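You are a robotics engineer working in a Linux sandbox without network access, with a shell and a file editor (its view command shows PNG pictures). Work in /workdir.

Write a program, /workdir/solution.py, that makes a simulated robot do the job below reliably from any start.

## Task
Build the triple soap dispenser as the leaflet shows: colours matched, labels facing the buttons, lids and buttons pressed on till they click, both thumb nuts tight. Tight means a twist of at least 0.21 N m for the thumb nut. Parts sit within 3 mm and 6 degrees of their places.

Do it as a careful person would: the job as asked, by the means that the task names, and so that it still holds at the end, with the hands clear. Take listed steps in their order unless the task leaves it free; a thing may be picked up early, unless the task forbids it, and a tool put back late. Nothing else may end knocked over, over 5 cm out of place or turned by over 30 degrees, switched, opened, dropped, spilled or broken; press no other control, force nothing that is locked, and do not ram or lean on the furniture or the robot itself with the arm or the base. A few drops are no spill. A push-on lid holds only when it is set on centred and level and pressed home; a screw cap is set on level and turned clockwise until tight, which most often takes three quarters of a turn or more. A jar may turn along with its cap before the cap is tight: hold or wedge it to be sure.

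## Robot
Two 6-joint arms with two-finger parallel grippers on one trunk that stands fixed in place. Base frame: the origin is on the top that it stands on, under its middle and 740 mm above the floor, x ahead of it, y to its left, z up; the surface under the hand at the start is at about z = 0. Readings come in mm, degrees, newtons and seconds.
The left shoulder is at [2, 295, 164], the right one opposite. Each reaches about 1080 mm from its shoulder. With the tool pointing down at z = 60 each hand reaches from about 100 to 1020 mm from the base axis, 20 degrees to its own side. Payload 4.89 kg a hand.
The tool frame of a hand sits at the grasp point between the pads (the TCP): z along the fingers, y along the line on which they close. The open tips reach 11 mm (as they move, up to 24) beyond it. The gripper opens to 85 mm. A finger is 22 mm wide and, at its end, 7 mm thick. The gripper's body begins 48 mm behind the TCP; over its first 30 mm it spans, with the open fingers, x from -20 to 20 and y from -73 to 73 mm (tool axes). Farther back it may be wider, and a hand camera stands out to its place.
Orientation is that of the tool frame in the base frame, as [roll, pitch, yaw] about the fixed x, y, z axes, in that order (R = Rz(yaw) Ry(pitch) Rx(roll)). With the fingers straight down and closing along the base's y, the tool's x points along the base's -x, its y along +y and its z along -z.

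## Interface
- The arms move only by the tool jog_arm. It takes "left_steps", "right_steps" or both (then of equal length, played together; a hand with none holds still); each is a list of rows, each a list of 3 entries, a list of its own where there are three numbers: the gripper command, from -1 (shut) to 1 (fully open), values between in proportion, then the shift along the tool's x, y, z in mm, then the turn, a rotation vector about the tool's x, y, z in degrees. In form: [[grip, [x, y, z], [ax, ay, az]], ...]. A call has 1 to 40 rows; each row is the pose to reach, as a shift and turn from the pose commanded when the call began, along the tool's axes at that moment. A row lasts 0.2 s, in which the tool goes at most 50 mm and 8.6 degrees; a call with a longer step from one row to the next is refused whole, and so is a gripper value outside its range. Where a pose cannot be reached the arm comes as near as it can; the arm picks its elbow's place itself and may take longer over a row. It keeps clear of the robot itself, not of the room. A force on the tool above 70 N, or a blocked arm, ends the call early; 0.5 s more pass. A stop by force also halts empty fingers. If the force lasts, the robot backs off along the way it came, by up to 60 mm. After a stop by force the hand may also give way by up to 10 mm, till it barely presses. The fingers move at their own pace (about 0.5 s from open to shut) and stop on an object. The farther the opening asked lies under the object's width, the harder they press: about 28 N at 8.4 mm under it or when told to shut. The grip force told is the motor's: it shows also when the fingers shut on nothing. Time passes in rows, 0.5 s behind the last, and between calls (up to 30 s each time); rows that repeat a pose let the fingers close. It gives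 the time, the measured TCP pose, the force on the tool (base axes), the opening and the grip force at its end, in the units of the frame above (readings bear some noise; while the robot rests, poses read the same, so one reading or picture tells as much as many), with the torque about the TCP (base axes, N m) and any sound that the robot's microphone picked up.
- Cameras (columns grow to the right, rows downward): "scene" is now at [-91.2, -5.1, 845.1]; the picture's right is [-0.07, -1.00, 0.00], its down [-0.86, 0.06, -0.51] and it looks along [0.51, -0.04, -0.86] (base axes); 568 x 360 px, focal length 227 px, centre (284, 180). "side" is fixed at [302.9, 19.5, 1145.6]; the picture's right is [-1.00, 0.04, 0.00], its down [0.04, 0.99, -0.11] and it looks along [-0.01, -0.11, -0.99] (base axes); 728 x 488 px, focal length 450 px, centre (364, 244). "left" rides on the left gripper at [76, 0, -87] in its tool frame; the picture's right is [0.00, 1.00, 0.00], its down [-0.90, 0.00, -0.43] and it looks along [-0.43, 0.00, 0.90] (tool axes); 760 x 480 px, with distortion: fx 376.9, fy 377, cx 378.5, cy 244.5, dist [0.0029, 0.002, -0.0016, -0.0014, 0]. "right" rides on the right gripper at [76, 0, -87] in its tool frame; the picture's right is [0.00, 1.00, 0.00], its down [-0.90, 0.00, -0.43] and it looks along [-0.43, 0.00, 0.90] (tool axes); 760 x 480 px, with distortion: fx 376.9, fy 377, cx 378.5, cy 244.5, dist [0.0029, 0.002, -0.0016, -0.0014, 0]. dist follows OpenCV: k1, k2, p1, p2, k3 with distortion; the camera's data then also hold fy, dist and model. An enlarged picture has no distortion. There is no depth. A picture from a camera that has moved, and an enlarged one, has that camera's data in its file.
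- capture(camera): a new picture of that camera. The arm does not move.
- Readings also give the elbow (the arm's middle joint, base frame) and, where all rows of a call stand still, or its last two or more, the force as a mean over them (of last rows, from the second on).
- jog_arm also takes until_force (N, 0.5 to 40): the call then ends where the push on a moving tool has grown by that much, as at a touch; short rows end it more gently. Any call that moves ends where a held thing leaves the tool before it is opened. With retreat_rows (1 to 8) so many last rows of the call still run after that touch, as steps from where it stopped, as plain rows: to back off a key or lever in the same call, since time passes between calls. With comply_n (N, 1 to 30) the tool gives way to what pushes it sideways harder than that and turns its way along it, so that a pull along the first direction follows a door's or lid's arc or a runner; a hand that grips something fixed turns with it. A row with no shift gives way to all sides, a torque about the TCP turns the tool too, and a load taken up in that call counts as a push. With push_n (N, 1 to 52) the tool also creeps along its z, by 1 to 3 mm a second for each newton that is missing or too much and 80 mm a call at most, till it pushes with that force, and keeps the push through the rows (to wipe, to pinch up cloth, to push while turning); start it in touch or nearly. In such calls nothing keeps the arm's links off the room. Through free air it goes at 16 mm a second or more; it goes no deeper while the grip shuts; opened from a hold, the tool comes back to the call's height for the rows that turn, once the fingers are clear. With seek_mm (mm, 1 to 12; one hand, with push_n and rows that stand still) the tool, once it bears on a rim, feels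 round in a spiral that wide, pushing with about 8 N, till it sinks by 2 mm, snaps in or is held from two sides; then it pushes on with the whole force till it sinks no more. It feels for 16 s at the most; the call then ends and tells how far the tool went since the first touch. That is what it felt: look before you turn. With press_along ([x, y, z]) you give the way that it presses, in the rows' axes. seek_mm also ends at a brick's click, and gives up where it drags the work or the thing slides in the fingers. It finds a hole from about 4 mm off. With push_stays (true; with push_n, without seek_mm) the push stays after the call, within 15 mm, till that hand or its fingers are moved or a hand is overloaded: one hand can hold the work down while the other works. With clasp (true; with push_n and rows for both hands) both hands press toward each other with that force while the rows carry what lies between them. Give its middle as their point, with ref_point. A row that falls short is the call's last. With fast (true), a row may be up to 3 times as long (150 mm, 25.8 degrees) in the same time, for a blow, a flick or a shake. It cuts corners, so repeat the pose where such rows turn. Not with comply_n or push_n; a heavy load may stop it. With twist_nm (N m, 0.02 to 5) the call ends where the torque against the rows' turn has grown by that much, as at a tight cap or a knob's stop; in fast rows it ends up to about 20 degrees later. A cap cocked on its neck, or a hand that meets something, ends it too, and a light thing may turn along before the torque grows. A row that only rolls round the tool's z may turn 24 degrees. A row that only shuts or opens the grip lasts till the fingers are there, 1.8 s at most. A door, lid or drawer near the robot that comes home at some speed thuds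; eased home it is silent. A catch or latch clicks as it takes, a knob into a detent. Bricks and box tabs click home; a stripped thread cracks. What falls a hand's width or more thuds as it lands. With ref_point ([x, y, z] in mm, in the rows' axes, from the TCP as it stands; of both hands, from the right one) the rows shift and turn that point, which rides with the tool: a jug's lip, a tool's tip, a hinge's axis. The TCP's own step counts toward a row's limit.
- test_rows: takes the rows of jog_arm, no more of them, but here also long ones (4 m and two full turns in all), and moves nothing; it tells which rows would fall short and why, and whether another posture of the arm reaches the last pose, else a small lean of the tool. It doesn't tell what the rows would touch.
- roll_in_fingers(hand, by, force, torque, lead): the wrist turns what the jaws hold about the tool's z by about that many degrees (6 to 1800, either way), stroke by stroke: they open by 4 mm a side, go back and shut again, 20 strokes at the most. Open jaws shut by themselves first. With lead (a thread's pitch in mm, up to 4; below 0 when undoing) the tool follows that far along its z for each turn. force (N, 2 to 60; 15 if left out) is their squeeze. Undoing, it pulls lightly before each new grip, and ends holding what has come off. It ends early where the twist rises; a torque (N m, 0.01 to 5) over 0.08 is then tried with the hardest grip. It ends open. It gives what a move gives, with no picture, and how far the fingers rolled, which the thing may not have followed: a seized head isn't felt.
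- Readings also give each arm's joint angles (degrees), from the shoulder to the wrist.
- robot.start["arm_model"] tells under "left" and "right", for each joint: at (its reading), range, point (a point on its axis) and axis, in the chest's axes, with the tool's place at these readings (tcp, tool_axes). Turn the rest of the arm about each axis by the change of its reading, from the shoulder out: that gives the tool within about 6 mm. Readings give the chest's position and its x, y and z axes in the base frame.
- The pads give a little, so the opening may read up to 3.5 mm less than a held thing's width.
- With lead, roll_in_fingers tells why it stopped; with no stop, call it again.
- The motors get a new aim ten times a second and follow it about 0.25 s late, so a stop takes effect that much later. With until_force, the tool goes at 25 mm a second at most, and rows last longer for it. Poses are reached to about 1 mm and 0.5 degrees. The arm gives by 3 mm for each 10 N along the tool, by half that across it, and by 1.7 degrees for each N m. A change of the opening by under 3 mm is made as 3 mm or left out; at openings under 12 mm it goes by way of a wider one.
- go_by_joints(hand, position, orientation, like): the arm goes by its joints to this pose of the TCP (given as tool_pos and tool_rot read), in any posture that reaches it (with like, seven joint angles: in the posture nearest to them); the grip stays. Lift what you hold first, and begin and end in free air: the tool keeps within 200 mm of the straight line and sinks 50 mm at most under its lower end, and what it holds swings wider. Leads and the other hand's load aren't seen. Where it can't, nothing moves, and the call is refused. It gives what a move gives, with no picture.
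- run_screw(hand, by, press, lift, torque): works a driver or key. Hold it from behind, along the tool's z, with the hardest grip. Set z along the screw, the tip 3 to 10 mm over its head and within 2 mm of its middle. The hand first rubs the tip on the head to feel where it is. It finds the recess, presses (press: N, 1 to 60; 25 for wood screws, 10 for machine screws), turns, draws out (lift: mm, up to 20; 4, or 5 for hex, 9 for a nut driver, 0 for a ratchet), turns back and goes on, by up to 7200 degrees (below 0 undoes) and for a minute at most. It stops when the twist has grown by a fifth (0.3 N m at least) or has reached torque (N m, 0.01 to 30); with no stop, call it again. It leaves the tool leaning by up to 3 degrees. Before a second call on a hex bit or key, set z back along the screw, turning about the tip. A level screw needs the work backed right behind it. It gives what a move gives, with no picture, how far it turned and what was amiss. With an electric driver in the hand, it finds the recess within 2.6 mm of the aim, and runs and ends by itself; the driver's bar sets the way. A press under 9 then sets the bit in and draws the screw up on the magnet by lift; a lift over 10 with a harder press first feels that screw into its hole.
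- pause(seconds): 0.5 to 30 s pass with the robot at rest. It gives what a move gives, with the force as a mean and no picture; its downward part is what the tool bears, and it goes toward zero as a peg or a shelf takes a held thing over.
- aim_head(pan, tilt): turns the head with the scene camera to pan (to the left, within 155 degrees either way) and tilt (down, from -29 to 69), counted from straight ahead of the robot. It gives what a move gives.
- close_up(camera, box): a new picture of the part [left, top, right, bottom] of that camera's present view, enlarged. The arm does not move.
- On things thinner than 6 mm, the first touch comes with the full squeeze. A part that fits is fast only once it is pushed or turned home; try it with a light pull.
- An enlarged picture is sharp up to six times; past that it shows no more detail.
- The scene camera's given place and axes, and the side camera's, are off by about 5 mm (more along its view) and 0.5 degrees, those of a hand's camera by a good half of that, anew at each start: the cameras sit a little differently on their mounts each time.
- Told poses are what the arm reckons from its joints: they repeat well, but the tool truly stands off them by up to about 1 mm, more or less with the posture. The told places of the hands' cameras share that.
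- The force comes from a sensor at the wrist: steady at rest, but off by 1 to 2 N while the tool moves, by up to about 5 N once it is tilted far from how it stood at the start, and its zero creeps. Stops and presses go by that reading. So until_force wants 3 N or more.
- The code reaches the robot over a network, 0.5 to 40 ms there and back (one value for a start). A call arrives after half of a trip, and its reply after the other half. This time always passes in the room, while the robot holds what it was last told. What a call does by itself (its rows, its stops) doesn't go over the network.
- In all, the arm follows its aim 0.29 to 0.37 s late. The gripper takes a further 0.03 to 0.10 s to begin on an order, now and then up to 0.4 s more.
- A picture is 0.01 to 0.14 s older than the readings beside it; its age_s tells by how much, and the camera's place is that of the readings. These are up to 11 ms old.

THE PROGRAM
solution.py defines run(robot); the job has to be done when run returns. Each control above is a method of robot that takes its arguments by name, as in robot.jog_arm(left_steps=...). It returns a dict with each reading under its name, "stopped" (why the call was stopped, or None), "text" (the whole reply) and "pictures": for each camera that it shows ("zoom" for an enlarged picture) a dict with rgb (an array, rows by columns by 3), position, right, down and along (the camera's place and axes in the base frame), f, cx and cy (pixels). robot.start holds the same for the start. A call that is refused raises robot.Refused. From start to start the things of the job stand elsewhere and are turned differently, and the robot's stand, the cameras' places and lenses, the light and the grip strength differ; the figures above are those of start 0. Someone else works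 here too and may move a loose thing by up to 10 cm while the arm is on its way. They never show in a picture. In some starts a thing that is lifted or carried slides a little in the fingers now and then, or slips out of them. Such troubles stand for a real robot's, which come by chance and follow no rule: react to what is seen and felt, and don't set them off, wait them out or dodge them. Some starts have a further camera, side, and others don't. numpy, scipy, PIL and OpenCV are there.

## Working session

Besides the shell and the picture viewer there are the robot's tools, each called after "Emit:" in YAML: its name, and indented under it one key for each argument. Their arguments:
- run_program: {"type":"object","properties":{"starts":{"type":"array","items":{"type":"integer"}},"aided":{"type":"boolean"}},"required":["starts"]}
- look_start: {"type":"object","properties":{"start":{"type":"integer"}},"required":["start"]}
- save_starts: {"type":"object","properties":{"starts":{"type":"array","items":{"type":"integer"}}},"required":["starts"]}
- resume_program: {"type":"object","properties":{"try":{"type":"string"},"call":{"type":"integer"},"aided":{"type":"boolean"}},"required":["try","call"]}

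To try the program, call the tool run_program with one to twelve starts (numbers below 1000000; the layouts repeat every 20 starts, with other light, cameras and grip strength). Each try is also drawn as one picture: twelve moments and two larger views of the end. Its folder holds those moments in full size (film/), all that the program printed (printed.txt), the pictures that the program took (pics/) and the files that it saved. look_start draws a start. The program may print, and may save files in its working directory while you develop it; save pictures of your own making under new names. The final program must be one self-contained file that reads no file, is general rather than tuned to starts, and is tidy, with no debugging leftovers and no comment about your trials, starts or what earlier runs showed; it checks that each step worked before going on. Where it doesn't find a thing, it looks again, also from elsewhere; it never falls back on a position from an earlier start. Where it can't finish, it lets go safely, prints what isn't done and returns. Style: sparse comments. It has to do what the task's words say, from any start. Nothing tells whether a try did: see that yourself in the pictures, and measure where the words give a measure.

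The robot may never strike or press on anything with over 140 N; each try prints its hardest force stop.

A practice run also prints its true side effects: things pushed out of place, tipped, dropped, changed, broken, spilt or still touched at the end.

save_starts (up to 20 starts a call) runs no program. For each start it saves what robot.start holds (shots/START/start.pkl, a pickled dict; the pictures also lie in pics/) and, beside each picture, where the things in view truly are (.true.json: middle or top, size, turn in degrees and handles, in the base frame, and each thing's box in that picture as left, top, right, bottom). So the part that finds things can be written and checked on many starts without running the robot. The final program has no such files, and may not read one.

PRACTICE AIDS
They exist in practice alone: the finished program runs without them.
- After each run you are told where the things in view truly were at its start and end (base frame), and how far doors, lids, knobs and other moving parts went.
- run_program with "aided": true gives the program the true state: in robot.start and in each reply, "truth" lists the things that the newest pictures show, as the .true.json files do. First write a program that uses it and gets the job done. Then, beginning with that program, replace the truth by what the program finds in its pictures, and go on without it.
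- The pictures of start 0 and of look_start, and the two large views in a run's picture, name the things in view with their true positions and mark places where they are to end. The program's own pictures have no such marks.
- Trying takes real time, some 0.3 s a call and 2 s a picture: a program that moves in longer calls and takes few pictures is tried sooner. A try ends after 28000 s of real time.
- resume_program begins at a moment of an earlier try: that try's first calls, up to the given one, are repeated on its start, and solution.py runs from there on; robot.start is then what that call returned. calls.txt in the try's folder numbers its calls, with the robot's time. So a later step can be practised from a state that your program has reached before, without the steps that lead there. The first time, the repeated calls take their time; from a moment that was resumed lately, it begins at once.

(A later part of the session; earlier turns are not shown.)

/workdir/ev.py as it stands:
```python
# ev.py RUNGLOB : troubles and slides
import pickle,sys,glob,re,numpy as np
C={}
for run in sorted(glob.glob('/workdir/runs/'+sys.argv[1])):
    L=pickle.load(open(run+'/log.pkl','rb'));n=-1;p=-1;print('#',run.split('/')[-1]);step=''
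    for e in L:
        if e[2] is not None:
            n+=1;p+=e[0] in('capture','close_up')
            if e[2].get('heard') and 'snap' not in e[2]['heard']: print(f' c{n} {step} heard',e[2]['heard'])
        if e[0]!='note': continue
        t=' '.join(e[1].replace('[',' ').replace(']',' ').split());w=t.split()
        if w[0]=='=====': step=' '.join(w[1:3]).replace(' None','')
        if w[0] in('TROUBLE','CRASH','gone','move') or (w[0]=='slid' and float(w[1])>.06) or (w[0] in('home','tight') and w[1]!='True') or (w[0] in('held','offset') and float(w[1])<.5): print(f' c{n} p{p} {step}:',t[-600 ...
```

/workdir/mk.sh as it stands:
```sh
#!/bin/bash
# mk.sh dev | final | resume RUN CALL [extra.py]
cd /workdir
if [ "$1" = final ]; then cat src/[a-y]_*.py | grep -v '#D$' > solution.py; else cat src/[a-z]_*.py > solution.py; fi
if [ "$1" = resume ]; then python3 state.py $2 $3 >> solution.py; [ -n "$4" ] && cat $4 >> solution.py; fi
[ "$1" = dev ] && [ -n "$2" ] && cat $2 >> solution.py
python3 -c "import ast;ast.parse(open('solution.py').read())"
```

```bash
cd /workdir && cat src/g_steps.py src/z_debug.py
```

```text
# ---------------------------------------------------------------- the job

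class Job:
    def __init__(self, robot):
        readings = dict(robot.start)
        self.arms = [Arm(robot, side, readings) for side in ("left", "right")]
        self.scene = Scene(self.arms)
        self.pilot = Pilot(self.scene)
        self.arm = self.arms[0]  # the one at work
        self.done = 0
        self.misses = 0

    # ------------------------------------------------------------ looking

    def survey(self):
        for arm in sorted(self.arms, key=lambda arm: -abs(arm.aim[1, 3])):
            self.pilot.park(arm)
        for arm in reversed(self.arms):
            views = []
            for place in ([420, 0, 330], [440, arm.sign * 310, 420]):
                self.pilot.travel(arm, pointing_down(place, 0, 22))
                views.append(arm.look())
            arm.gains = colour_gains(views[1])
            for view in views:
                view.rgb *= np.float32(arm.gains)
            arm.mount = calibrate(views, gripper_shape(round(arm.opening, 1))[:-3])
            note('mount', arm.side, arm.mount[:3, 3], turn_of(arm.mount), arm.gains, arm.opening)  #D
            LOG.append(('cal', (arm.side, arm.mount, arm.gains, arm.camera), None))  #D
            arm.wall = table_edge(views[1], arm.sign)
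            self.scene.track_frame(views[0])
            self.scene.take_stock(arm, views[1], fallen=False)

    def look_about(self):
        """Pictures from many places, the working arm's side first."""
        places = [(440, 310, 420, 0), (420, 0, 330, 0), (380, 200, 260, 0), (380, 380, 260, 0), (280, 0, 300, 0),
                  (420, 130, 280, 80), (440, 0, 280, 150), (380, 300, 260, -70), (520, 350, 260, 0)]
        for (x, y, z, yaw), arm in itertools.product(places, self.arms[::self.arm.sign]):
            T = pointing_down([x, arm.sign * y, z], -arm.sign * yaw, 22)
            if arm.room(T) > 8:
                arm.grip = arm.grip if arm.holding else 1.0
                self.pilot.travel(arm, T)
                yield arm, arm.look()

    def locate_frame(self):
        if not any(self.scene.track_frame(view) for _, view in self.look_about()):
            raise Trouble("the frame is nowhere to be seen")

    def search(self, kind, colour):
        """A loose part of that sort; looks about if none is known."""
        views = self.look_about()
        while True:
            parts = [part for part in self.scene.loose if (part.kind, part.colour) == (kind, colour)]
            for part in sorted(parts, key=lambda part: (not part.sure, tilt_of(part.T) > 20)):
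                if self.examine(part):
                    return part
                self.scene.loose.remove(part)
            arm, view = next(views, (None, None))
            if not view:
                raise Trouble("it is nowhere to be seen")
            if norm((view.eye - self.scene.frame[:3, 3])[:2]) < 150:
                self.scene.track_frame(view)
            self.scene.take_stock(arm, view)

    def views_of(self, part):
        """Slanting close pictures of a loose part from up to four sides."""
        clouds, place = self.scene.obstacles(), part.middle()
        for arm in self.pilot.by_nearness(place):
            poses = [next((T for T in (pointing_down(place + z * UP, yaw, lean) @ pose([back, 0, 0])
                                       for z, back, lean in ((110, 60, 0), (90, 10, 0), (110, 0, 15), (220, 60, 0)))
                           if self.pilot.cost(arm, T, 85, clouds) < 30), None) for yaw in (0, 90, 180, -90)]
            poses = [T for T in poses if T is not None]
            if len(poses) > 1:
                arm.grip = 1.0
                for T in poses:
                    if self.pilot.can_descend(arm, T):
                        self.pilot.travel(arm, T)
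                        yield arm.look(apply(part.T, part.corners), 25)
                return

    def examine(self, part):
        """Makes sure how a loose part lies and where its label is; tells whether it is really there."""
        views, more = [], self.views_of(part)
        if not part.sure:
            views = list(more)
            if not views or self.scene.settle(part, views) < 0.45:
                return False
            part.sure, part.labelled = True, part.kind != "tank"
        while not part.labelled and tilt_of(part.T) < 20:
            angle = label_turn(views, part.colour, part.T, self.scene.bodies(part))
            note('label', angle)  #D
            if angle is not None:
                part.T, part.labelled = part.T @ pose(yaw=angle), True
            else:
                views.append(next(more, None))
                if not views[-1] or self.scene.measure(part, views[-1]) < 0.45:
                    return False
        return True

    # ------------------------------------------------------------ taking and putting

    def pick(self, part, move):
        arm, scene = self.arm, self.scene

        def goal(height):
            return raised(part.T @ move.grasp, height)

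        arm.grip = (move.width + GAPE) / 42.5 - 1
        self.pilot.travel(arm, goal(max(245 - goal(0)[2, 3], 60)))
        scene.take_stock(arm, arm.look())
        if part not in scene.loose or self.pilot.cost(arm, goal(0), move.width + GAPE, scene.obstacles(part)) == np.inf:
            raise Trouble("things have been moved")
        arm.go(goal(60))
        if scene.measure(part, arm.look(apply(part.T, part.corners), 12)) < 0.45:
            scene.loose.remove(part)
            raise Trouble("it is not where it was")
        part.sure = False
        over = apply(part.T, part.corners)[:, 2].max() - apply(goal(0), [0, 0, tip_reach(move.width)])[2] + 12
        if arm.line(arm.toward(goal(min(over, 55))), 15) or arm.sink((arm.tool - goal(0))[2, 3], 4, 6):
            if (arm.tool - goal(0))[2, 3] > 2:
                self.pilot.failed.append(goal(0))
                raise Trouble("the fingers met something")
            arm.play([raised(arm.aim, 2)])
        arm.open(0)
        note('grip', arm.opening, (arm.tool - goal(0))[:3, 3])  #D
        if abs(arm.opening - move.width) > 3:
            arm.open(move.width + GAPE)
            raise Trouble("the grip missed")
        arm.holding, arm.held, arm.span = part, inv(arm.tool) @ part.T, arm.opening
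        arm.held[1, 3] = 0
        scene.loose.remove(part)
        if part.kind == "nozzle" and tilt_of(part.T) < 20 and part.T[2, 3] < 15:
            scene.holders.append(part.T[:3, 3])
        self.misses = 0
        arm.go(raised(arm.aim, 60), step=15)
        scene.track_held(arm, arm.look(apply(arm.tool @ arm.held, part.corners)), fresh=True)

    def let_go(self, zero):
        arm = self.arm
        if norm(arm.force - zero) > 4:
            arm.bear_down(1.5, zero)
        arm.holding = None
        arm.open(arm.span + GAPE)
        arm.go(raised(arm.aim, 45), step=15)

    def set_down(self, ends):
        arm, part = self.arm, self.arm.holding
        end = self.pilot.best_end(arm, ends)
        self.pilot.travel(arm, raised(end @ inv(arm.held), 45))
        self.scene.track_held(arm, arm.look(apply(arm.tool @ arm.held, part.corners), 12))
        arm.line(arm.toward(raised(end @ inv(arm.held), 36)), 5)
        zero = arm.force
        arm.sink(44, 2.5, 4)
        part.sure = max(tilt_of(part.T), tilt_of(end)) < 10
        part.T = pose([*(arm.tool @ arm.held - end)[:2, 3], 0]) @ end
        note('move', part.kind, (arm.tool @ arm.held - end)[:3, 3])  #D
        self.scene.loose.insert(0, part)
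        self.scene.holders = [place for place in self.scene.holders if norm(place - end[:3, 3]) > 10]
        self.let_go(zero)

    def lower(self, level, push, zero):
        """Feels the held part down until the tool is at that level."""
        arm = self.arm

        def left():
            return arm.tool[2, 3] - level

        arm.sink(left() + 3)
        note('touch', left(), arm.force - zero)  #D
        lowest, idle, centre = left(), 0, arm.aim
        nudges = [radius * way for radius in (1.5, 3.0) for way in COMPASS[::4]]
        while left() > 1.3 and idle < 4 + len(nudges) and not arm.slipped:
            if idle < 4:
                arm.bear_down(push, zero)
                centre = arm.aim
            else:
                arm.play([pose([*nudges[idle - 4], 0]) @ centre])
            idle += 1
            if left() < lowest - 0.7:
                lowest, idle = left(), 0
            note('more', left(), arm.force - zero, idle)  #D
        if idle > 4:
            arm.play([centre])

    def insert(self, place):
        arm, scene, part = self.arm, self.scene, self.arm.holding
        entry = part.spec.entry
        ends = [scene.frame @ pose(place, yaw=a) for a in range(0, 360, part.spec.period)]
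        seat = inv(scene.frame) @ self.pilot.best_end(arm, ends)

        def goal(height):
            return raised(scene.frame @ seat @ inv(arm.held), height)

        self.pilot.travel(arm, goal(max(STUD_TOP + 20 - place[2], 60)))
        before = goal(0)
        if not scene.track_frame(arm.look()):
            self.locate_frame()
        if norm((arm.aim - goal(0))[:2, 3]) > 8 or norm(turn_of(inv(before) @ goal(0))) > 5:
            raise Trouble("the frame has been moved")
        scene.track_held(arm, arm.look(apply(arm.tool @ arm.held, part.corners), 12))
        arm.go(goal(entry + 14), step=20)
        view = arm.look(np.r_[apply(arm.tool @ arm.held, part.corners), apply(scene.frame @ seat, part.corners)], 15)
        zero, arm.heard = arm.force, ""
        scene.track_held(arm, view)
        if not scene.track_frame(view, close=True):
            raise Trouble("its seat is not where it was")
        for height in (9, 4):
            arm.line(arm.toward(goal(entry + height)), 5, until_force=8)
        note('hover', (inv(scene.frame @ seat) @ arm.tool @ arm.held)[:3, 3], zero)  #D
        self.lower(goal(part.spec.short)[2, 3], part.spec.push, zero)
        note('down', (inv(scene.frame @ seat) @ arm.tool @ arm.held)[:3, 3])  #D
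        if (arm.tool - goal(0))[2, 3] > entry - 2.5:
            raise Trouble("it does not go in")
        part.T = seat
        scene.fitted.append(part)
        self.let_go(zero)

    # ------------------------------------------------------------ making fast

    def press(self, part, most):
        """Presses a fitted part down with the finger tips; gives how far its top then stands above its place."""
        arm, opening = self.arm, 42 * (part.kind == "tank")
        height, clouds = part.height + tip_reach(opening), self.scene.obstacles(part)
        poses = [self.scene.frame @ part.T @ pointing_down([0, 0, height], yaw) @ pose([shift, 0, 0])
                 for yaw in part.spec.grip_yaws for shift in part.spec.grip_shifts]
        arm, T = min(itertools.product(self.arms, poses), key=lambda o: self.pilot.cost(*o, opening, clouds)
                     + norm(turn_of(inv(o[0].aim) @ o[1])) + 300 * (o[0] is not self.arm))
        arm.grip = opening / 42.5 - 1
        self.pilot.travel(arm, raised(T, part.spec.entry + 8))
        arm.line(arm.toward(raised(T, part.spec.entry + 3)), 5)
        zero = arm.force
        arm.sink(part.spec.entry + 8, 3)
        note('top', (arm.tool - T)[:3, 3], arm.opening)  #D
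        for _ in range(20):
            felt, rise = arm.bear_down(most + 3, zero), (arm.tool - T)[2, 3]
            note('press', rise, felt, arm.heard)  #D
            home = self.clicked() if part.kind in ("lid", "button") else rise < 1.2 and felt > 12
            if home or felt > most or rise < -4:
                break
        arm.go(raised(T, 30), step=15)
        return rise

    def clicked(self):
        return any("snap" in arm.heard or "click" in arm.heard for arm in self.arms)

    def screw(self, part):
        """Runs the nut down in long strokes, then tightens it by feel."""
        arm, scene, wide = self.arm, self.scene, part.spec.width + GAPE

        def upright(roll):
            centre = apply(scene.frame @ part.T, [0, 0, 6 + tip_reach(part.spec.width)])
            return pose(centre, arm.unrolled(centre, -UP) @ turn([0, 0, roll]))

        def take(roll):
            arm.spin(roll - arm.roll(arm.aim))
            arm.line(arm.toward(upright(roll)), 5)
            zeros = arm.force, arm.torque
            arm.open(0)
            if abs(arm.opening - part.spec.width) > 3:
                arm.open(wide)
                scene.fitted.remove(part)
                raise Trouble("it is not on its stud")
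            arm.line(raised(arm.aim, -2), 5)
            return zeros

        def stroke(step):
            zero, felt, stopped = take(-165)[0], [], None
            while len(felt) < 2 and not stopped:
                stopped = arm.spin(165, step, twist_nm=0.12)
                felt.append((arm.tool - upright(0))[:3, 3] + 0.1 * (arm.force - zero))
                note('half', felt[-1], arm.force - zero, arm.torque[2], arm.opening, bool(stopped), arm.heard)  #D
            scene.frame = pose([*np.mean(felt, 0)[:2], 0]) @ scene.frame
            return stopped

        def tighten():
            zero, most = take(-100)[1], 0.0
            for _ in range(25):
                arm.spin(2.5)
                most = max(most, (arm.torque - zero)[2])
                note('twist', (arm.torque - zero)[2], arm.heard)  #D
                if most > TIGHT:
                    break
            return most

        arm.grip = wide / 42.5 - 1
        start = upright(arm.roll(arm.aim))
        self.pilot.travel(arm, raised(start, 40))
        arm.line(arm.toward(raised(start, 30)), 10)
        if arm.sink(30, 4):
            raise Trouble("the fingers met something")
        stiff, twist = False, 0.0
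        for _ in range(15):
            rise = scene.rise(arm, part) or 0.0
            if not stiff:
                stiff = stroke(23.5 if rise > 2.5 else 9)
            elif rise > 4:  # cocked on the thread
                take(165)
                stiff = arm.spin(-330)
            else:
                twist = tighten()
                stiff = twist > 0.1
            arm.open(wide)
            if twist > TIGHT:
                break
        if twist < TIGHT_ENOUGH:
            raise Trouble("it does not get tight")

    def secure(self, part):
        """Brings a part that has been put in its seat home, and checks that it is."""
        if part.kind == "nut":
            return self.screw(part)
        snaps = part.kind in ("lid", "button")
        if snaps or part.kind == "valve":
            rise = self.press(part, 55)
        else:
            rise = self.scene.rise(self.arm, part)
            if rise is None or abs(rise) > 2 or self.misses:
                rise = self.press(part, 15)
        note('home', abs(rise) < 2.5 and (not snaps or self.clicked()), rise)  #D
        if abs(rise) > 2.5:
            self.scene.fitted.remove(part)
            if rise > 0:
                part.T, part.sure = raised(self.scene.frame @ part.T, rise), False
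                self.scene.loose.insert(0, part)
            raise Trouble("it does not sit in its place")
        if snaps and not self.clicked():
            raise Trouble("it has not clicked")

    # ------------------------------------------------------------ the steps in their order

    def advance(self, kind, colour, place):
        """Does the next thing that this step needs; tells whether the step is done."""
        scene, part = self.scene, self.arm.holding
        if part and self.arm.slipped:
            self.arm.holding, part.T = None, pose(place)
            self.arm.open(85)
            if scene.rise(self.arm, part) is not None:
                scene.fitted.append(part)
        elif part and (self.misses > 1 or tilt_of(part.T) > 20):
            self.set_down([part.T])
        if len(scene.fitted) > self.done:
            scene.track_frame(self.arm.look())
        else:
            if not self.arm.holding:
                part = self.search(kind, colour)
                plan = self.pilot.plan_fitting(part, scene.frame @ pose(place))
                self.arm, move = plan or self.pilot.plan_restaging(part)
                self.pick(part, move)
                if not plan:
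                    self.set_down(move.ends)
                    return False
            self.insert(place)
        self.secure(scene.fitted[-1])
        return True

    def back_off(self):
        self.misses += 1
        self.arm.call("pause", seconds=1.0)
        for arm in self.arms:
            arm.aim = arm.tool
            if arm.aim[2, 3] < 260:
                arm.line(raised(arm.aim, 50), 10)

    def build(self):
        if self.scene.frame is None:
            self.survey()
        if self.scene.frame is None:
            self.locate_frame()
        for arm in self.arms:
            arm.leaflet = self.scene.frame[0, 3] + 150
        for kind, colour, place in STEPS[self.done:]:
            why = None
            for arm in self.arms:
                arm.heard = ""
            for _ in range(10):
                note('=====', kind, colour, place)  #D
                try:
                    if self.advance(kind, colour, place):
                        break
                except Trouble as trouble:
                    note('TROUBLE', trouble)  #D
                    why = trouble
                    self.back_off()
            else:
                raise Trouble(f"{name_of(kind, colour)}: {why or 'it does not stay upright'}")
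            self.done += 1

    def withdraw(self):
        if self.arm.holding and not self.arm.slipped:
            self.set_down([self.arm.holding.T])
        for arm in self.arms[::self.arm.sign]:
            self.pilot.park(arm)


def name_of(kind, colour):
    return f"{colour} {kind}" if colour else kind


def run(robot):
    job = Job(robot)
    for work in (job.build, job.withdraw):
        try:
            work()
        except (Trouble, robot.Refused) as trouble:
            print("Stopped:", trouble)
    if job.done < len(STEPS):
        print("Not done:", ", ".join(name_of(*step[:2]) for step in STEPS[job.done:]))
    else:
        print("The dispenser is built.")


# ---- development only
import pickle as _pk, time as _tm, traceback as _tb, base64 as _b64
LOG = []
_J = []
def _pack(x):
    if isinstance(x, Part): return ('#part', {k: _pack(v) for k, v in x.__dict__.items() if k not in ('shape', 'spec', 'cloud', 'corners')})
    if isinstance(x, View): return ('#view', {k: v for k, v in x.__dict__.items() if k not in ('rgb', 'maps', 'hands')})
    if isinstance(x, Arm): return ('#arm', {k: _pack(v) for k, v in x.__dict__.items() if k not in ('robot', 'readings')})
    if isinstance(x, list): return [_pack(v) for v in x]
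    return copy.deepcopy(x)
def _unpack(x, robot, readings):
    if isinstance(x, list): return [_unpack(v, robot, readings) for v in x]
    if isinstance(x, tuple) and len(x) == 2 and isinstance(x[0], str) and x[0][:1] == '#':
        d = {k: _unpack(v, robot, readings) for k, v in x[1].items()}
        o = Part(d['kind'], d['colour'], d['T']) if x[0] == '#part' else object.__new__(View if x[0] == '#view' else Arm)
        o.__dict__.update(d)
        if x[0] == '#arm': o.robot, o.readings = robot, readings
        return o
    return copy.deepcopy(x)
def _restore(state, robot, readings):
    S = {k: _unpack(v, robot, readings) for k, v in state.items()}
    job = object.__new__(Job); job.arms = S['arms']; job.scene = sc = Scene(job.arms); job.pilot = Pilot(sc)
    for k in list(sc.__dict__):
        if k in S: setattr(sc, k, S[k])
    job.done, job.misses, job.arm = S.get('done', len(sc.fitted)), S.get('misses', 0), job.arms[S.get('armi', int(len(sc.fitted) > 8))]
    if 'done' not in S:
        sc.holders = [h for h in sc.holders if all(norm(p.T[:3, 3] - h) > 10 for p in sc.loose)]
        for p in sc.loose: p.sure = True
        for a in job.arms: a.leaflet = 450 if sc.frame is None else sc.frame[0, 3] + 150; a.span = a.holding.spec.width if a.holding else 0
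    return job
def _snap():
    if _J:
        j = _J[0]
        LOG.append(('state', {**{k: _pack(v) for k, v in j.scene.__dict__.items()}, 'done': j.done, 'misses': j.misses, 'armi': j.arms.index(j.arm)}, None))
def note(*a):
    s = ' '.join(np.array2string(x, precision=2, suppress_small=True) if isinstance(x, np.ndarray) else f'{x:.2f}' if isinstance(x, float) else str(x) for x in a)
    LOG.append(('note', s, None))
    if a[0] == '=====': _snap()
class _Rec:
    def __init__(s, r): s.r = r; s.start = r.start; s.Refused = r.Refused; s.n = 0; s.keep('start', {}, r.start)
    def keep(s, name, k, rep):
        LOG.append((name, k, {a: (b if a != 'pictures' else {c: {x: y for x, y in p.items() if x != 'rgb'} for c, p in b.items()}) for a, b in rep.items()}))
    def __getattr__(s, name):
        def f(**k):
            if name in ('capture', 'close_up'): _snap()
            try: rep = getattr(s.r, name)(**k)
            except s.Refused as e:
                LOG.append(('refused', str(e), None)); raise
            s.keep(name, k, rep); return rep
        return f
STATE = None
def _main(job):
    for work in (job.build, job.withdraw):
        try: work()
        except Trouble as t: print('Stopped:', t)
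    print('done', job.done)
def run(robot):
    t = _tm.time(); robot = _Rec(robot)
    try:
        _J.append(Job(robot) if STATE is None else _restore(_pk.loads(_b64.b64decode(STATE)), robot, dict(robot.start)))
        _main(_J[0])
    except Exception as e: note("CRASH", _tb.format_exc()); print("CRASH", repr(e))
    finally:
        _pk.dump(LOG, open('log.pkl', 'wb')); print('real', round(_tm.time() - t), 'cpu', round(_tm.process_time()))
```

```bash
cd /workdir && cat src/c_vision.py src/d_find.py
```

```text
# ---------------------------------------------------------------- pictures

HUES = {"red": (2, 17), "yellow": (45, 15), "green": (140, 35), "blue": (226, 28)}


def blueness(rgb):
    return (rgb[..., 2] - rgb[..., 0]) / (rgb[..., 2] + rgb[..., 0] + 5)


class View:
    """A picture with its camera; mount is the correction to the camera's told place."""

    def __init__(self, picture, mount=np.eye(4), gains=np.ones(3)):
        axes = np.array([picture["right"], picture["down"], picture["along"]], float).T
        self.told = pose(picture["position"], Rotation.from_matrix(axes).as_matrix())
        self.T = self.told @ mount
        self.focal = np.array([picture["f"], picture.get("fy", picture["f"])], float)
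        self.centre = np.array([picture["cx"], picture["cy"]], float) - 0.5
        self.dist = np.array(picture.get("dist", np.zeros(5)), float)
        self.rgb = cv2.GaussianBlur(np.asarray(picture["rgb"], np.float32), (0, 0), 0.6) * np.float32(gains)
        self.size = np.array(self.rgb.shape[1::-1])
        self.tool = None
        self.hands = []
        self.benefit = 0.0  # how much an edge counts that lacks the colour expected
        self.maps = {}

    @property
    def eye(self):
        return self.T[:3, 3]

    def project(self, points, camera=None):
        q = apply(inv(self.T if camera is None else camera), points)
        x, y = np.moveaxis(q[..., :2] / np.maximum(q[..., 2:], 1.0), -1, 0)
        k1, k2, p1, p2, k3 = self.dist
        r = np.minimum(x * x + y * y, 4.0)
        g = 1 + r * (k1 + r * (k2 + r * k3))
        near = r < 4.0
        bent = [x * g + near * (2 * p1 * x * y + p2 * (r + 2 * x * x)),
                y * g + near * (p1 * (r + 2 * y * y) + 2 * p2 * x * y)]
        return np.stack(bent, -1) * self.focal + self.centre

    def rays(self, pixels):
        flat = ((np.asarray(pixels, float) - self.centre) / self.focal).reshape(-1, 1, 2)
        flat = cv2.undistortPoints(flat, np.eye(3), self.dist).reshape(-1, 2)
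        return np.c_[flat, np.ones(len(flat))] @ self.T[:3, :3].T

    def on_level(self, pixels, z):
        rays = self.rays(pixels)
        return self.eye + rays * ((z - self.eye[2]) / np.minimum(rays[:, 2:], -1e-3))

    def scale(self, point):
        """Pixels per mm at that point."""
        return self.focal[0] / max((np.asarray(point) - self.eye) @ self.T[:3, 2], 20.0)

    def inside(self, pixels, margin=0.0):
        return ((pixels >= margin) & (pixels <= self.size - 1 - margin)).all(-1)

    def sample(self, pixels, image=None):
        pixels = np.float32(pixels)
        return cv2.remap(self.rgb if image is None else image, pixels[..., 0], pixels[..., 1], cv2.INTER_LINEAR,
                         borderMode=cv2.BORDER_REPLICATE)

    def likeness(self, material):
        """How much each pixel looks like the material, from 0 to 1."""
        if material not in self.maps:
            self.maps[material] = np.float32(np.clip(self._likeness(material), 0, 1))
        return self.maps[material]

    def _likeness(self, material):
        if material in HUES:
            hue, saturation, value = cv2.split(cv2.cvtColor(self.rgb, cv2.COLOR_RGB2HSV))
            middle, width = HUES[material]
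            floor = {"yellow": 0.38, "red": 0.2}.get(material, 0.17)
            return (np.clip((width - abs(wrap(hue - middle))) / 6 + 0.5, 0, 1)
                    * np.clip((saturation * value / (value + 4) - floor) / 0.22, 0, 1))
        if material == "black":
            grey = self.rgb.max(2)
            return (0.7 - grey / np.percentile(grey, 70)) / 0.25 + 0.5
        return np.ones(self.rgb.shape[:2])

    def first_hit(self, pixels, bodies):
        """Depth and index of the nearest of the (solid, material, pose) bodies behind each pixel."""
        rays = self.rays(pixels)
        depth, index = np.full(len(rays), np.inf), np.full(len(rays), -1)
        for i, (solid, _, T) in enumerate(bodies):
            eye = apply(inv(T), self.eye)
            d = rays @ T[:3, :3] + 1e-12
            low, high = (solid.points.min(0) - eye) / d, (solid.points.max(0) - eye) / d
            near = np.flatnonzero(np.maximum(np.minimum(low, high).max(1), 0) <= np.maximum(low, high).min(1))
            front = solid.facing(eye)
            if not len(near) or not front.any():
                continue
            a, b, c = solid.points[solid.faces[front].T] - eye
            d = d[near]
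            through = (d @ np.cross(a, b).T <= 0) & (d @ np.cross(b, c).T <= 0) & (d @ np.cross(c, a).T <= 0)
            reach = (solid.normals[front] * a).sum(1) / np.minimum(d @ solid.normals[front].T, -1e-9)
            reach = np.where(through, reach, np.inf).min(1)
            closer = reach < depth[near]
            depth[near[closer]], index[near[closer]] = reach[closer], i
        return depth, index


def placed(shape, T):
    return [(solid, material, T) for solid, material in shape]


class Outline:
    """Points on the visible outline of a shape in a view, and the picture's edges beside them."""

    def __init__(self, view, shape, T, others=(), count=240):
        self.view = view
        eye = apply(inv(T), view.eye)
        lines = [(*solid.outline(eye), k) for k, (solid, material) in enumerate(shape) if material]
        a, b, trust = (np.concatenate([line[i] for line in lines]) for i in range(3))
        piece = np.concatenate([np.full(len(line[0]), line[3]) for line in lines])
        ends = np.r_[0, np.cumsum(norm(np.cross(b - a, unit(a - eye))))]
        along = np.interp((np.arange(count) + 0.5) * ends[-1] / count, ends, np.arange(len(ends)))
        k = along.astype(int)
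        points, tangents, piece = a[k] + (b - a)[k] * (along - k)[:, None], unit(b - a)[k], piece[k]
        pixels = view.project(apply(T, points))
        step = unit(view.project(apply(T, points + 0.1 * tangents)) - pixels)
        normals = np.c_[-step[:, 1], step[:, 0]]
        bodies = placed(shape, T) + list(others) + view.hands
        depth = apply(inv(view.T) @ T, points)[:, 2]
        materials = np.array([body[1] or "" for body in bodies] + [""])
        keep = view.inside(pixels, 4) & (depth > 20)
        keep &= view.first_hit(pixels - 0.05 * normals, bodies)[0] > depth - 1.5
        behind, beside = view.first_hit(pixels + 2.5 * normals, bodies)
        keep &= (behind > depth - 4 * depth / view.focal[0] - 2) & (view.first_hit(pixels - 2 * normals, bodies)[1] < len(shape))
        keep &= (materials[beside] != materials[piece]) | np.isin(materials[piece], ("grey", "metal"))
        keep &= ~((beside >= len(bodies) - len(view.hands)) & (materials[piece] == "black"))
        self.points, self.pixels, self.normals = points[keep], pixels[keep], normals[keep]
        self.materials, self.piece, self.trust = materials[piece][keep], piece[keep], trust[k][keep]
        self.seen = keep.mean()
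        self.scale = view.focal[0] / depth[keep].mean() if keep.any() else 1.0

    def search(self, reach):
        """Rates each spot across the outline, up to reach pixels away, as the shape's edge."""
        self.offsets = np.arange(-np.ceil(reach) - 3, np.ceil(reach) + 3.1, 0.5)
        lines = self.pixels[:, None] + self.normals[:, None] * self.offsets[:, None]
        colours = self.view.sample(lines)
        slope = ndimage.gaussian_filter1d(colours, 1.4, axis=1, order=1, mode="nearest") * 2
        level = ndimage.uniform_filter1d(colours.mean(2), 17, axis=1, mode="nearest") + 15
        light = slope.mean(2)
        tint = norm(slope - light[..., None])
        self.contrast = np.hypot(light, 2 * tint)
        self.rating = 1 - np.exp(-self.contrast / level / 0.04)
        for material in set(self.materials) & {*HUES, "black", "hole"}:
            rows = self.materials == material
            like = self.view.sample(lines[rows], self.view.likeness(material))
            if material not in HUES:
                self.contrast[rows] = np.maximum(light[rows], 0)
                self.rating[rows] = 1 - np.exp(-self.contrast[rows] / level[rows] / 0.1)
                fall = np.roll(like, 4, 1)
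            else:
                self.contrast[rows] = np.hypot(0.3 * light[rows], tint[rows])
                fall = np.roll(like, 4, 1) - np.roll(like, -5, 1)
            if material == "blue":  # its sides mirror the tray and turn nearly grey
                blue = blueness(colours[rows])
                inner, outer = np.roll(blue, 4, 1), np.roll(blue, -5, 1)
                faint = np.minimum((inner - outer - 0.04) / 0.15, (inner + 0.06) / 0.1)
                fall = np.maximum(fall * (outer < 0.08), faint * (outer < 0.03))
            self.rating[rows] *= np.clip(1.5 * fall, self.view.benefit, 1)
        c = self.contrast
        left, right = np.roll(c, 1, 1), np.roll(c, -1, 1)
        self.rating *= (c >= left) & (c > right) & (abs(self.offsets) <= reach)
        self.spots = self.offsets + 0.25 * np.clip((right - left) / np.maximum(2 * c - left - right, 1e-6), -1, 1)
        return self

    def shift(self, T, camera=None):
        return ((self.view.project(apply(T, self.points), camera) - self.pixels) * self.normals).sum(1)

    def match(self, shift, spread):
        """The best edge near each shifted point, and its weight."""
        weights = self.rating * np.exp(-0.5 * ((self.spots - shift[:, None]) / spread) ** 2)
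        best = weights.argmax(1)
        rows = np.arange(len(best))
        return self.spots[rows, best], weights[rows, best]


def align(outlines, shifts, sigmas, spread, start=None):
    """Finds the parameters x, kept near 0 by their sigmas, with which shifts(x) lays the outlines on edges."""
    sigmas = np.array(sigmas, float)
    x = np.zeros(len(sigmas)) if start is None else np.array(start, float)
    free = np.flatnonzero(sigmas > 0)
    first = x.copy()
    base = np.concatenate(shifts(x))
    slopes = np.array([(np.concatenate(shifts(x + 0.01 * np.eye(len(x))[i])) - base) / 0.01 for i in free]).T
    cuts = np.cumsum([len(o.points) for o in outlines])[:-1]
    trust = np.concatenate([o.trust for o in outlines])
    detail = sum(len(o.points) * o.scale ** 2 for o in outlines)
    prior = np.diag((1.5 + 0.002 * detail) / sigmas[free] ** 2)
    for width in np.geomspace(max(spread, 0.8), 0.8, 12):
        now = base + slopes @ (x - first)[free]
        spots, weights = map(np.concatenate, zip(*[o.match(s, width) for o, s in zip(outlines, np.split(now, cuts))]))
        weighted = slopes.T * weights * trust
        x[free] += np.linalg.solve(weighted @ slopes + prior, weighted @ (spots - now) - prior @ x[free])
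    return x


def nudged(T, x, axes=np.eye(3), about=(0, 0, 0)):
    """T shifted by x[:3] and turned by x[3:6] about its own point, both along the given axes."""
    pivot = apply(T, about)
    spin = turn(axes @ x[3:6])
    return pose(pivot + axes @ x[:3] - spin @ pivot, spin) @ T


def agreement(views, shape, T, others=(), count=240, slack=0.35):
    """The share of the outline that is visible and lies on edges, and the share that is visible."""
    weights, trust, seen = [], [], 0.0
    for view in views:
        outline = Outline(view, shape, T, others, count)
        if len(outline.points) >= 8:
            spread = max(1.0, slack * outline.scale)
            weights += list(outline.search(3 * spread).match(np.zeros(len(outline.points)), spread)[1])
            trust += list(outline.trust)
            seen = max(seen, outline.seen)
    return (float(np.average(weights, weights=trust)) if weights else 0.0), seen


def fit(views, shape, T, sigmas, reaches=(4.0, 1.5), others=(), axes=np.eye(3), about=(0, 0, 0), count=240):
    """The pose near T at which the shape's outline suits the views best, and how well it does."""
    x = np.zeros(6)
    for reach in reaches:
        now = nudged(T, x, axes, about)
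        outlines = [o for o in (Outline(view, shape, now, others, count) for view in views) if len(o.points) >= 8]
        if not outlines:
            return T, 0.0
        pixels = max(2.5, max(reach * o.scale for o in outlines))
        x = align([o.search(pixels) for o in outlines],
                  lambda x: [o.shift(nudged(T, x, axes, about)) for o in outlines], sigmas, 0.7 * pixels, x)
    T = nudged(T, x, axes, about)
    return T, agreement(views, shape, T, others, count)[0]


# ---------------------------------------------------------------- finding things

COMPASS = np.array([[np.cos(a), np.sin(a)] for a in np.radians(np.arange(0, 360, 15))])
FLAT = [15, 15, 1, 0, 0, 10]


def roughness(view):
    grey = view.rgb.mean(2)
    smooth = cv2.GaussianBlur(grey, (0, 0), 3)
    return cv2.medianBlur(np.uint8(np.clip(1000 * abs(grey - smooth) / (smooth + 20), 0, 255)), 9) / 1000


def colour_gains(view):
    """Gains that make the speckled table top a faintly warm grey."""
    rgb = view.rgb
    speckled = cv2.erode(np.uint8(roughness(view) > 0.03), np.ones((9, 9), np.uint8)) > 0
    plain = (rgb.min(2) > 0.6 * rgb.max(2)) & (rgb.min(2) > 50)
    grey = np.median(rgb[speckled & plain if (speckled & plain).sum() > 5000 else plain], 0)
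    return grey.mean() / grey * [1.02, 1.0, 0.98]


def table_edge(view, sign):
    """How far the speckled top reaches to that side; a wall stands there."""
    x, y = np.mgrid[250:600:4, 480:720:2]
    speckle = np.median(view.sample(view.project(np.stack([x, sign * y, 0 * x], -1)), np.float32(roughness(view))), 0)
    return np.clip(y[0, np.flatnonzero(speckle >= 0.6 * speckle.max())[-1]], 550, 640)


def masks(view, material):
    if material in HUES:
        return [view.likeness(material) > 0.35]
    grey = cv2.GaussianBlur(view.rgb.max(2), (0, 0), 1.2)
    grey /= np.percentile(grey, 70)
    plain = sum(view.likeness(colour) for colour in HUES) < 0.7
    if material == "black":
        return [plain & (grey < level) for level in (0.4, 0.52, 0.64, 0.74)]
    blue = blueness(cv2.GaussianBlur(view.rgb, (0, 0), 1.2))
    found = [plain & (blue > level) for level in (-0.05, -0.02, 0.01, 0.03)]
    if material == "metal":
        found += [plain & (blue > -0.05) & (roughness(view) < 0.03), plain & (grey > 1.25)]
    return found


def cover(view, bodies, margin=4.0):
    """The pixels on and around these bodies."""
    mask = np.zeros(view.rgb.shape[:2], np.uint8)
    for solid, _, T in bodies:
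        points = apply(T, solid.points)
        hull = cv2.convexHull(np.int32(np.clip(view.project(points), -9000, 9000)))
        cv2.polylines(cv2.fillConvexPoly(mask, hull, 1), [hull], True, 1, min(int(2 * margin * view.scale(points.mean(0))) + 1, 99))
    return mask > 0


def blobs(view, material, known=(), least=40):
    """Outer corners of the patches of that material which no known body accounts for, and the point behind each."""
    covered, found = cover(view, [body for body in known if body[1] == material]), []
    for mask in masks(view, material):
        mask = np.uint8(mask & ~covered)
        if material in HUES:
            mask = cv2.morphologyEx(mask, cv2.MORPH_CLOSE, np.ones((3, 3), np.uint8))
        else:
            mask = cv2.morphologyEx(mask, cv2.MORPH_OPEN, cv2.getStructuringElement(cv2.MORPH_ELLIPSE, (5, 5)))
        contours = cv2.findContours(mask, cv2.RETR_LIST, cv2.CHAIN_APPROX_SIMPLE)[0]
        found += [cv2.convexHull(c)[:, 0].astype(float) for c in contours if cv2.contourArea(c, True) < -least]
    if not found:
        return
    middles = [(corners.min(0) + corners.max(0)) / 2 for corners in found]
    depths, hits = view.first_hit(middles, list(known) + view.hands)
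    for corners, middle, depth, hit in zip(found, middles, depths, hits):
        if hit < 0:
            yield corners, view.on_level([middle], 15)[0]
        elif hit < len(known) and known[hit][1] not in (material, None):
            point = view.eye + depth * view.rays([middle])[0]
            if point[2] > DECK - 2:
                yield corners, point


def lay_on_blob(view, corners, points, poses):
    """Slides each pose on its level till its points span the blob; gives (misfit in mm, pose), the best first."""
    span = (corners @ COMPASS.T).max(0) + 0.5
    clouds = np.array([apply(T, points) for T in poses])
    middles = (clouds.min(1) + clouds.max(1)) / 2
    centre = (corners.min(0) + corners.max(0)) / 2
    spot = view.on_level([centre], middles[0, 2])[0]
    shifts = np.array([view.on_level([centre], m[2])[0] - m for m in middles])
    slopes = COMPASS @ (view.project(spot + np.eye(3)[:2]) - view.project(spot)).T
    for _ in range(3):
        gaps = span - (view.project(clouds + shifts[:, None]) @ COMPASS.T).max(1)
        shifts[:, :2] += gaps @ np.linalg.pinv(slopes).T
    misfit = np.sqrt((gaps ** 2).mean(1)) / view.scale(spot)
    return [(misfit[i], pose(shifts[i]) @ poses[i]) for i in np.argsort(misfit)]


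def corners_of(shape):
    return np.concatenate([solid.points for solid, _ in shape])


def on_table(T):
    return 60 < T[0, 3] < 720 and abs(T[1, 3]) < 620


def find_frame(view, shape, known=()):
    """The frame's pose from any two of its coloured stations; shape includes what has been fitted."""
    stations = []
    for k, colour in enumerate(COLOURS):
        x = (k - 1) * PITCH
        points = corners_of([piece for piece in shape if piece[1] == colour]) - [x, 0, 0]
        yaws = range(0, 360 if points[:, 1].min() < -40 else 90, 10)
        for corners, _ in blobs(view, colour, known, 60):
            misfit, T = lay_on_blob(view, corners, points, [pose(yaw=a) for a in yaws])[0]
            if misfit < 9 and on_table(T):
                stations.append((x, T[:3, 3], misfit))
    guesses = [(p[2] + q[2] + abs(norm(q[1] - p[1]) - (q[0] - p[0])), p, q)
               for p, q in itertools.combinations(stations, 2) if q[0] > p[0]]
    best = None, 0.0
    for misfit, p, q in sorted(guesses, key=lambda g: g[0])[:5]:
        if misfit < 30 and best[1] < 0.6:
            d = q[1] - p[1]
            guess = pose((p[1] + q[1]) / 2, yaw=np.degrees(np.arctan2(d[1], d[0]))) @ pose([-(p[0] + q[0]) / 2, 0, 0])
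            best = max(best, fit([view], shape, guess, [15, 15, 3, 0, 0, 8], (10, 5, 2), known, count=900),
                       key=lambda b: b[1])
    return best[0] if best[1] > 0.45 else None


def calibrate(views, fingers):
    """Finds where the hand camera sits from the fingers and the level frame, and corrects the views."""
    camera = inv(views[0].tool) @ views[0].told
    in_tool = [copy.copy(view) for view in views]

    def mounted(mount):
        for view, twin in zip(views, in_tool):
            view.T, twin.T, twin.hands = view.told @ mount, camera @ mount, []
        return mount

    mounted(np.eye(4))
    fits = [fit(in_tool, fingers, pose(shift), [3, 3, 3, 0.05, 0.02, 0.2], (4, 2, 1), about=camera[:3, 3], count=500)
            for shift in itertools.product((-6, -2, 2, 6), (-6, -2, 2, 6), (-8, 0, 8))]
    mount = mounted(inv(camera) @ inv(max(fits, key=lambda f: f[1])[0]) @ camera)
    frame = find_frame(views[0], FRAME)
    for reach in () if frame is None else (3, 2, 2):
        outlines = [Outline(twin, fingers, np.eye(4), count=500) for twin in in_tool]
        outlines = [o.search(reach) for o in outlines + [Outline(views[0], FRAME, raised(frame, -frame[2, 3]), count=2400)]]

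        def shifts(x):
            poses = [np.eye(4)] * len(views) + [nudged(raised(frame, -frame[2, 3]), x[6:])]
            return [o.shift(T, o.view.T @ pose(x[:3], turn(x[3:6]))) for o, T in zip(outlines, poses)]

        x = align(outlines, shifts, [9, 9, 9, 1.5, 1.5, 0.2, 9, 9, 2, 0, 0, 2], 1.5)
        mount, frame = mounted(mount @ pose(x[:3], turn(x[3:6]))), nudged(frame, x[6:])
    return mount


def find_trays(view, level):
    """Pose and half sizes of the beige trays that lie wholly in view."""
    x, y = np.mgrid[0:760:2, -700:700:2]
    pixels = view.project(np.stack([x, y, np.full(x.shape, 10)], -1))
    beige = (blueness(cv2.GaussianBlur(view.rgb, (0, 0), 2)) < level) & (sum(view.likeness(colour) for colour in HUES) < 0.5)
    mask = np.uint8((view.sample(pixels, np.float32(beige)) > 0.5) & view.inside(pixels))
    mask = cv2.morphologyEx(mask, cv2.MORPH_OPEN, np.ones((3, 3), np.uint8))
    trays = []
    for contour in cv2.findContours(mask, cv2.RETR_EXTERNAL, cv2.CHAIN_APPROX_SIMPLE)[0]:
        (column, row), (wide, high), angle = cv2.minAreaRect(contour)
        if 128 < min(wide, high) < 146 and 140 < max(wide, high) < 162 and cv2.contourArea(contour) > 0.6 * wide * high:
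            trays.append((pose([2 * row, 2 * column - 700, 0], yaw=-angle), np.array([high, wide])))
    return trays


def brightness(view, shape, T):
    """How bright the shape's place is beside the picture's usual level."""
    hull = cv2.convexHull(np.int32(view.project(apply(T, corners_of(shape)))))
    mask = cv2.fillConvexPoly(np.zeros(view.rgb.shape[:2], np.uint8), hull, 1) > 0
    grey = view.rgb.max(2)
    return np.median(grey[mask]) / np.percentile(grey, 70) if mask.any() else 1.0


def guesses(view, shape, rests, known):
    """(misfit from 0 to 1, pose) for the ways the shape may lie on a blob; rests(place) lists the ways it can lie."""
    points = corners_of(shape)
    allowed = np.clip(0.1 * np.ptp(points, axis=0).max(), 3, 8)
    for corners, place in blobs(view, shape[0][1], known):
        size = np.ptp(corners @ COMPASS.T, axis=0).max() / view.scale(place)
        if 0.3 < size / norm(np.ptp(points, axis=0)) < 1.6 and view.inside(corners, 2).all():
            for poses in rests(place):
                misfit, guess = lay_on_blob(view, corners, points, poses)[0]
                if misfit < allowed and on_table(guess):
                    yield misfit / allowed, guess


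def find_parts(view, shape, rests, known):
    """(rating, pose) for each place where the shape is seen lying."""
    found, material = [], shape[0][1]
    for misfit, guess in sorted(guesses(view, shape, rests, known), key=lambda g: g[0])[:40]:
        T, rating = fit([view], shape, guess, FLAT, (3 + 4 * misfit, 2), known)
        light = brightness(view, shape, T)
        if rating > 0.35 and not (material == "grey" and light < 0.55) and not (material == "black" and light > 0.7):
            found.append((rating - 0.15 * misfit, T))
    return found


def label_turn(views, colour, T, known=()):
    """The turn that brings the tank's -y side onto its label, or None if the views don't tell."""
    x, z = np.mgrid[-16:17:4, 28:54:3].reshape(2, -1)
    shares = {}
    for view, angle in itertools.product(views, (0, 90, 180, 270)):
        side = T @ pose(yaw=angle)
        points = apply(side, np.c_[x, np.full(len(x), -26.2), z])
        if unit(view.eye - points.mean(0)) @ side[:3, 1] < -0.3:
            pixels = view.project(points)
            seen = view.inside(pixels, 2)
            seen &= view.first_hit(pixels, list(known) + view.hands)[0] > apply(inv(view.T), points)[:, 2]
            if seen.mean() > 0.4:
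                shares[angle] = (view.sample(pixels[seen, None], view.likeness(colour)) < 0.3).mean()
    pale = [angle for angle, share in shares.items() if share > 0.6]
    if not pale and len(shares) == 3:
        return 540 - sum(shares)
    return pale[0] if len(pale) == 1 else None
```

```bash
cd /workdir && cp -r src /tmp/src_022 && ./mk.sh dev && cat evs.sh && cat brief.py && cat notes.py && cat dev.py
```

```text
python3 ev.py "$1" | cut -c1-${3:-150} | awk -v m=${2:-14} 'BEGIN{n=0} /^#/{n=0} {if(n++<m)print}'
import pickle,sys,glob,re
# last line of each run of equal tags
for run in sorted(glob.glob('/workdir/runs/'+sys.argv[1])):
    L=pickle.load(open(run+'/log.pkl','rb'));print('#',run[-12:]);n=-1;out=[]
    for e in L:
        n+=e[2] is not None
        if e[0]=='note' and re.search(sys.argv[2],e[1]):
            t=re.sub(r'\[ ','[',re.sub(' +',' ',e[1]));t=re.sub(r'(\.\d)\d',r'\1',t);tag=t.split()[0]
            if out and out[-1][0]==tag: out[-1]=(tag,t,n)
            else: out.append((tag,t,n))
    print(''.join((f'\nc{n} '+t[6:].split('[')[0] if tag=='=====' else ' | '+t) for tag,t,n in out))
import pickle,sys,glob,re
for run in sorted(glob.glob('/workdir/runs/'+sys.argv[1])):
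    L=pickle.load(open(run+'/log.pkl','rb'));n=-1;t=0;p=-1;print('#',run.split('/')[-1])
    for e in L:
        if e[2] is not None: n+=1;t=e[2].get('clock',t);p+=e[0] in('capture','close_up')
        if e[0] in('note','refused') and (len(sys.argv)<3 or re.search(sys.argv[2],e[1])):
            print(f'c{n} p{p} t{t:.0f}',' | '.join(l for l in re.sub(' +',' ',e[1]).split('\n') if not re.match('chest|head|.*joint|.*elbow',l)))
import glob,pickle,json,sys,time
import numpy as np
np.set_printoptions(precision=2,suppress=True,linewidth=170)
for f in sorted(glob.glob('/workdir/src/[a-y]_*.py')): exec(compile(open(f).read(),f,'exec'))
from PIL import Image,ImageDraw
def draw(view,items,others=(),up=1,count=500,label=''):
    im=cv2.resize(np.uint8(np.clip(view.rgb,0,255)),None,fx=up,fy=up,interpolation=cv2.INTER_CUBIC)
    for shape,T in items:
        o=Outline(view,shape,T,others,count)
        if len(o.points)<1: continue
        w=o.search(4).match(np.zeros(len(o.points)),1.2)[1]
        for p,k in zip(o.pixels,w): cv2.circle(im,tuple(int(round(a)) for a in ((p+.5)*up-.5)*16),12,(0,255,255) if k>.4 else (255,0,255),-1,cv2.LINE_AA,4)
    im=np.ascontiguousarray(im[::-1,::-1]);cv2.putText(im,label,(4,18),0,.6,(255,255,0),2)
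    return im
def sheet(ims,out,cols,sc=1):
    ims=[cv2.resize(i,None,fx=sc,fy=sc,interpolation=cv2.INTER_AREA) for i in ims]
    h=max(i.shape[0] for i in ims);w=max(i.shape[1] for i in ims)
    W=np.zeros((h*((len(ims)+cols-1)//cols),w*cols,3),np.uint8)
    for k,i in enumerate(ims): W[k//cols*h:k//cols*h+i.shape[0],k%cols*w:k%cols*w+i.shape[1]]=i
    Image.fromarray(W).save(out)
def geofit(views,grp,build,P,Ts,psig,gsig,fixed=(),others=None,reaches=(2,1,.6,.4),count=1200,pix=True):
    keys=[k for k in P if k not in fixed];P=dict(P);Ts=list(Ts);ng=len(Ts);po=0
    for reach in reaches:
        S=build(P);D=[build({**P,k:P[k]+.01}) for k in keys];O=[];J=[]
        for i,(v,g) in enumerate(zip(views,grp)):
            o=Outline(v,S,Ts[g],others[i] if others else (),count);o.search(max(2.5,reach*v.scale(apply(Ts[g],o.points.mean(0)))))
            dP=np.zeros((len(keys),len(o.points),3))
            for k in set(o.piece):
                s=S[k][0];rows=np.flatnonzero(o.piece==k);a,b=s.points[s.edges[:,0]],s.points[s.edges[:,1]];q=o.points[rows][:,None]
                t=np.clip(((q-a)*(b-a)).sum(2)/np.maximum(((b-a)**2).sum(1),1e-9),0,1);e=norm(a+t[...,None]*(b-a)-q).argmin(1);t=t[np.arange(len(e)),e][:,None]
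                for j,Dj in enumerate(D):
                    dv=(Dj[k][0].points-s.points)/.01;dP[j,rows]=dv[s.edges[e,0]]*(1-t)+dv[s.edges[e,1]]*t
            O.append(o);J.append(dP)
        def shifts(x):
            return [((o.view.project(apply(nudged(Ts[g],x[6*g:6*g+6]),o.points+np.tensordot(x[6*ng:-1],dP,1)))+x[-1]-o.pixels)*o.normals).sum(1) for o,g,dP in zip(O,grp,J)]
        x=align(O,shifts,list(psig)*ng+[gsig]*len(keys)+[1*pix],reach*3)
        Ts=[nudged(T,x[6*g:6*g+6]) for g,T in enumerate(Ts)]
        for k,dx in zip(keys,x[6*ng:]): P[k]+=dx
        for v in views: v.centre+=x[-1]
        po+=x[-1]
    print({k:round(float(v),2) for k,v in P.items()},'pix',round(po,2))
    return P,Ts
def load(run):
    import os
    run=glob.glob(f'/workdir/runs/{run}')[0]
    L=pickle.load(open(run+'/log.pkl','rb'))
    files=sorted(glob.glob(run+'/pics/*.png'),key=lambda f:int(os.path.basename(f).split('_')[0]));files=[f for f in files if not os.path.basename(f).startswith('000_')]
    acc={}
    for e in L:
        if e[2] is not None: acc.update(e[2]);e[2].update(acc)
    P=[e for e in L if e[0] in('capture','close_up')];files=files[len(files)-len(P):]
    for e,f in zip(P,files): e[2]['file']=f
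    return L,P
def mkview(e,mount=np.eye(4),gains=np.ones(3)):
    r=e[2];side=e[1]['camera'];p=dict(r['pictures']['zoom' if e[0]=='close_up' else side]);p['rgb']=np.array(Image.open(r['file']).convert('RGB'))
    v=View(p,mount,gains);v.side=side;v.r=r
    if side in('left','right'):
        v.tool=pose(r[side+'_tool_pos'],Rotation.from_euler('xyz',r[side+'_tool_rot'],degrees=True).as_matrix());v.hands=placed(gripper_shape(round(r[side+'_opening'],1))[:-3],v.tool)
    return v
VERBOSE=[0];LOG=[]
def note(*a):
    if VERBOSE[0]: print(*[round(x,2) if isinstance(x,float) else x for x in a])
NAMES={'nozzle':'nozzle','valve':'valve','tank':'soap tank','lid':'lid','button':'button','bar':'bar','nut':'nut'}
exec(open('/workdir/src/z_debug.py').read().split('def _snap')[0].split('_J = []')[1])
def restore(state,readings):
    return _restore(state,None,readings)
def tool_of(r,side): return pose(r[side+'_tool_pos'],Rotation.from_euler('xyz',r[side+'_tool_rot'],degrees=True).as_matrix())
def moments(run):
    """(call, picture index, state, entry, notes that follow)"""
    L,P=load(run);n=-1;p=-1;out=[]
    for i,e in enumerate(L):
        if e[0]=='state': s=e[1]
        if e[2] is None: continue
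        n+=1
        if e[0] in('capture','close_up'):
            p+=1;out.append((n,p,s,e,[x[1] for x in itertools.takewhile(lambda x:x[2] is None,L[i+1:]) if x[0]=='note']))
    return out
def revive(m):
    job=restore(m[2],m[3][2]);arm=job.arms[m[3][1]['camera']=='right'];v=mkview(m[3],arm.mount,arm.gains);v.tool=v.told@inv(arm.camera)
    v.hands=placed(gripper_shape(round(arm.opening,1))[:-3],v.tool)
    return job,arm,v
def runs(g): return [r.split('/')[-1] for r in sorted(glob.glob('/workdir/runs/'+g))]
def true_near(r,kind,place):
    ts=[t for t in r.get('truth',[]) if NAMES[kind] in t['name']]
    return min(ts,key=lambda t:norm(t['centre']-place)) if ts else None
def at(run,c):
    L,P=load(run);n=-1
    for e in L:
        if e[2] is not None: n+=1;r=e[2]
        if n<=c and e[0]=='state': S,R=e[1],r
    return restore(S,R),L
```

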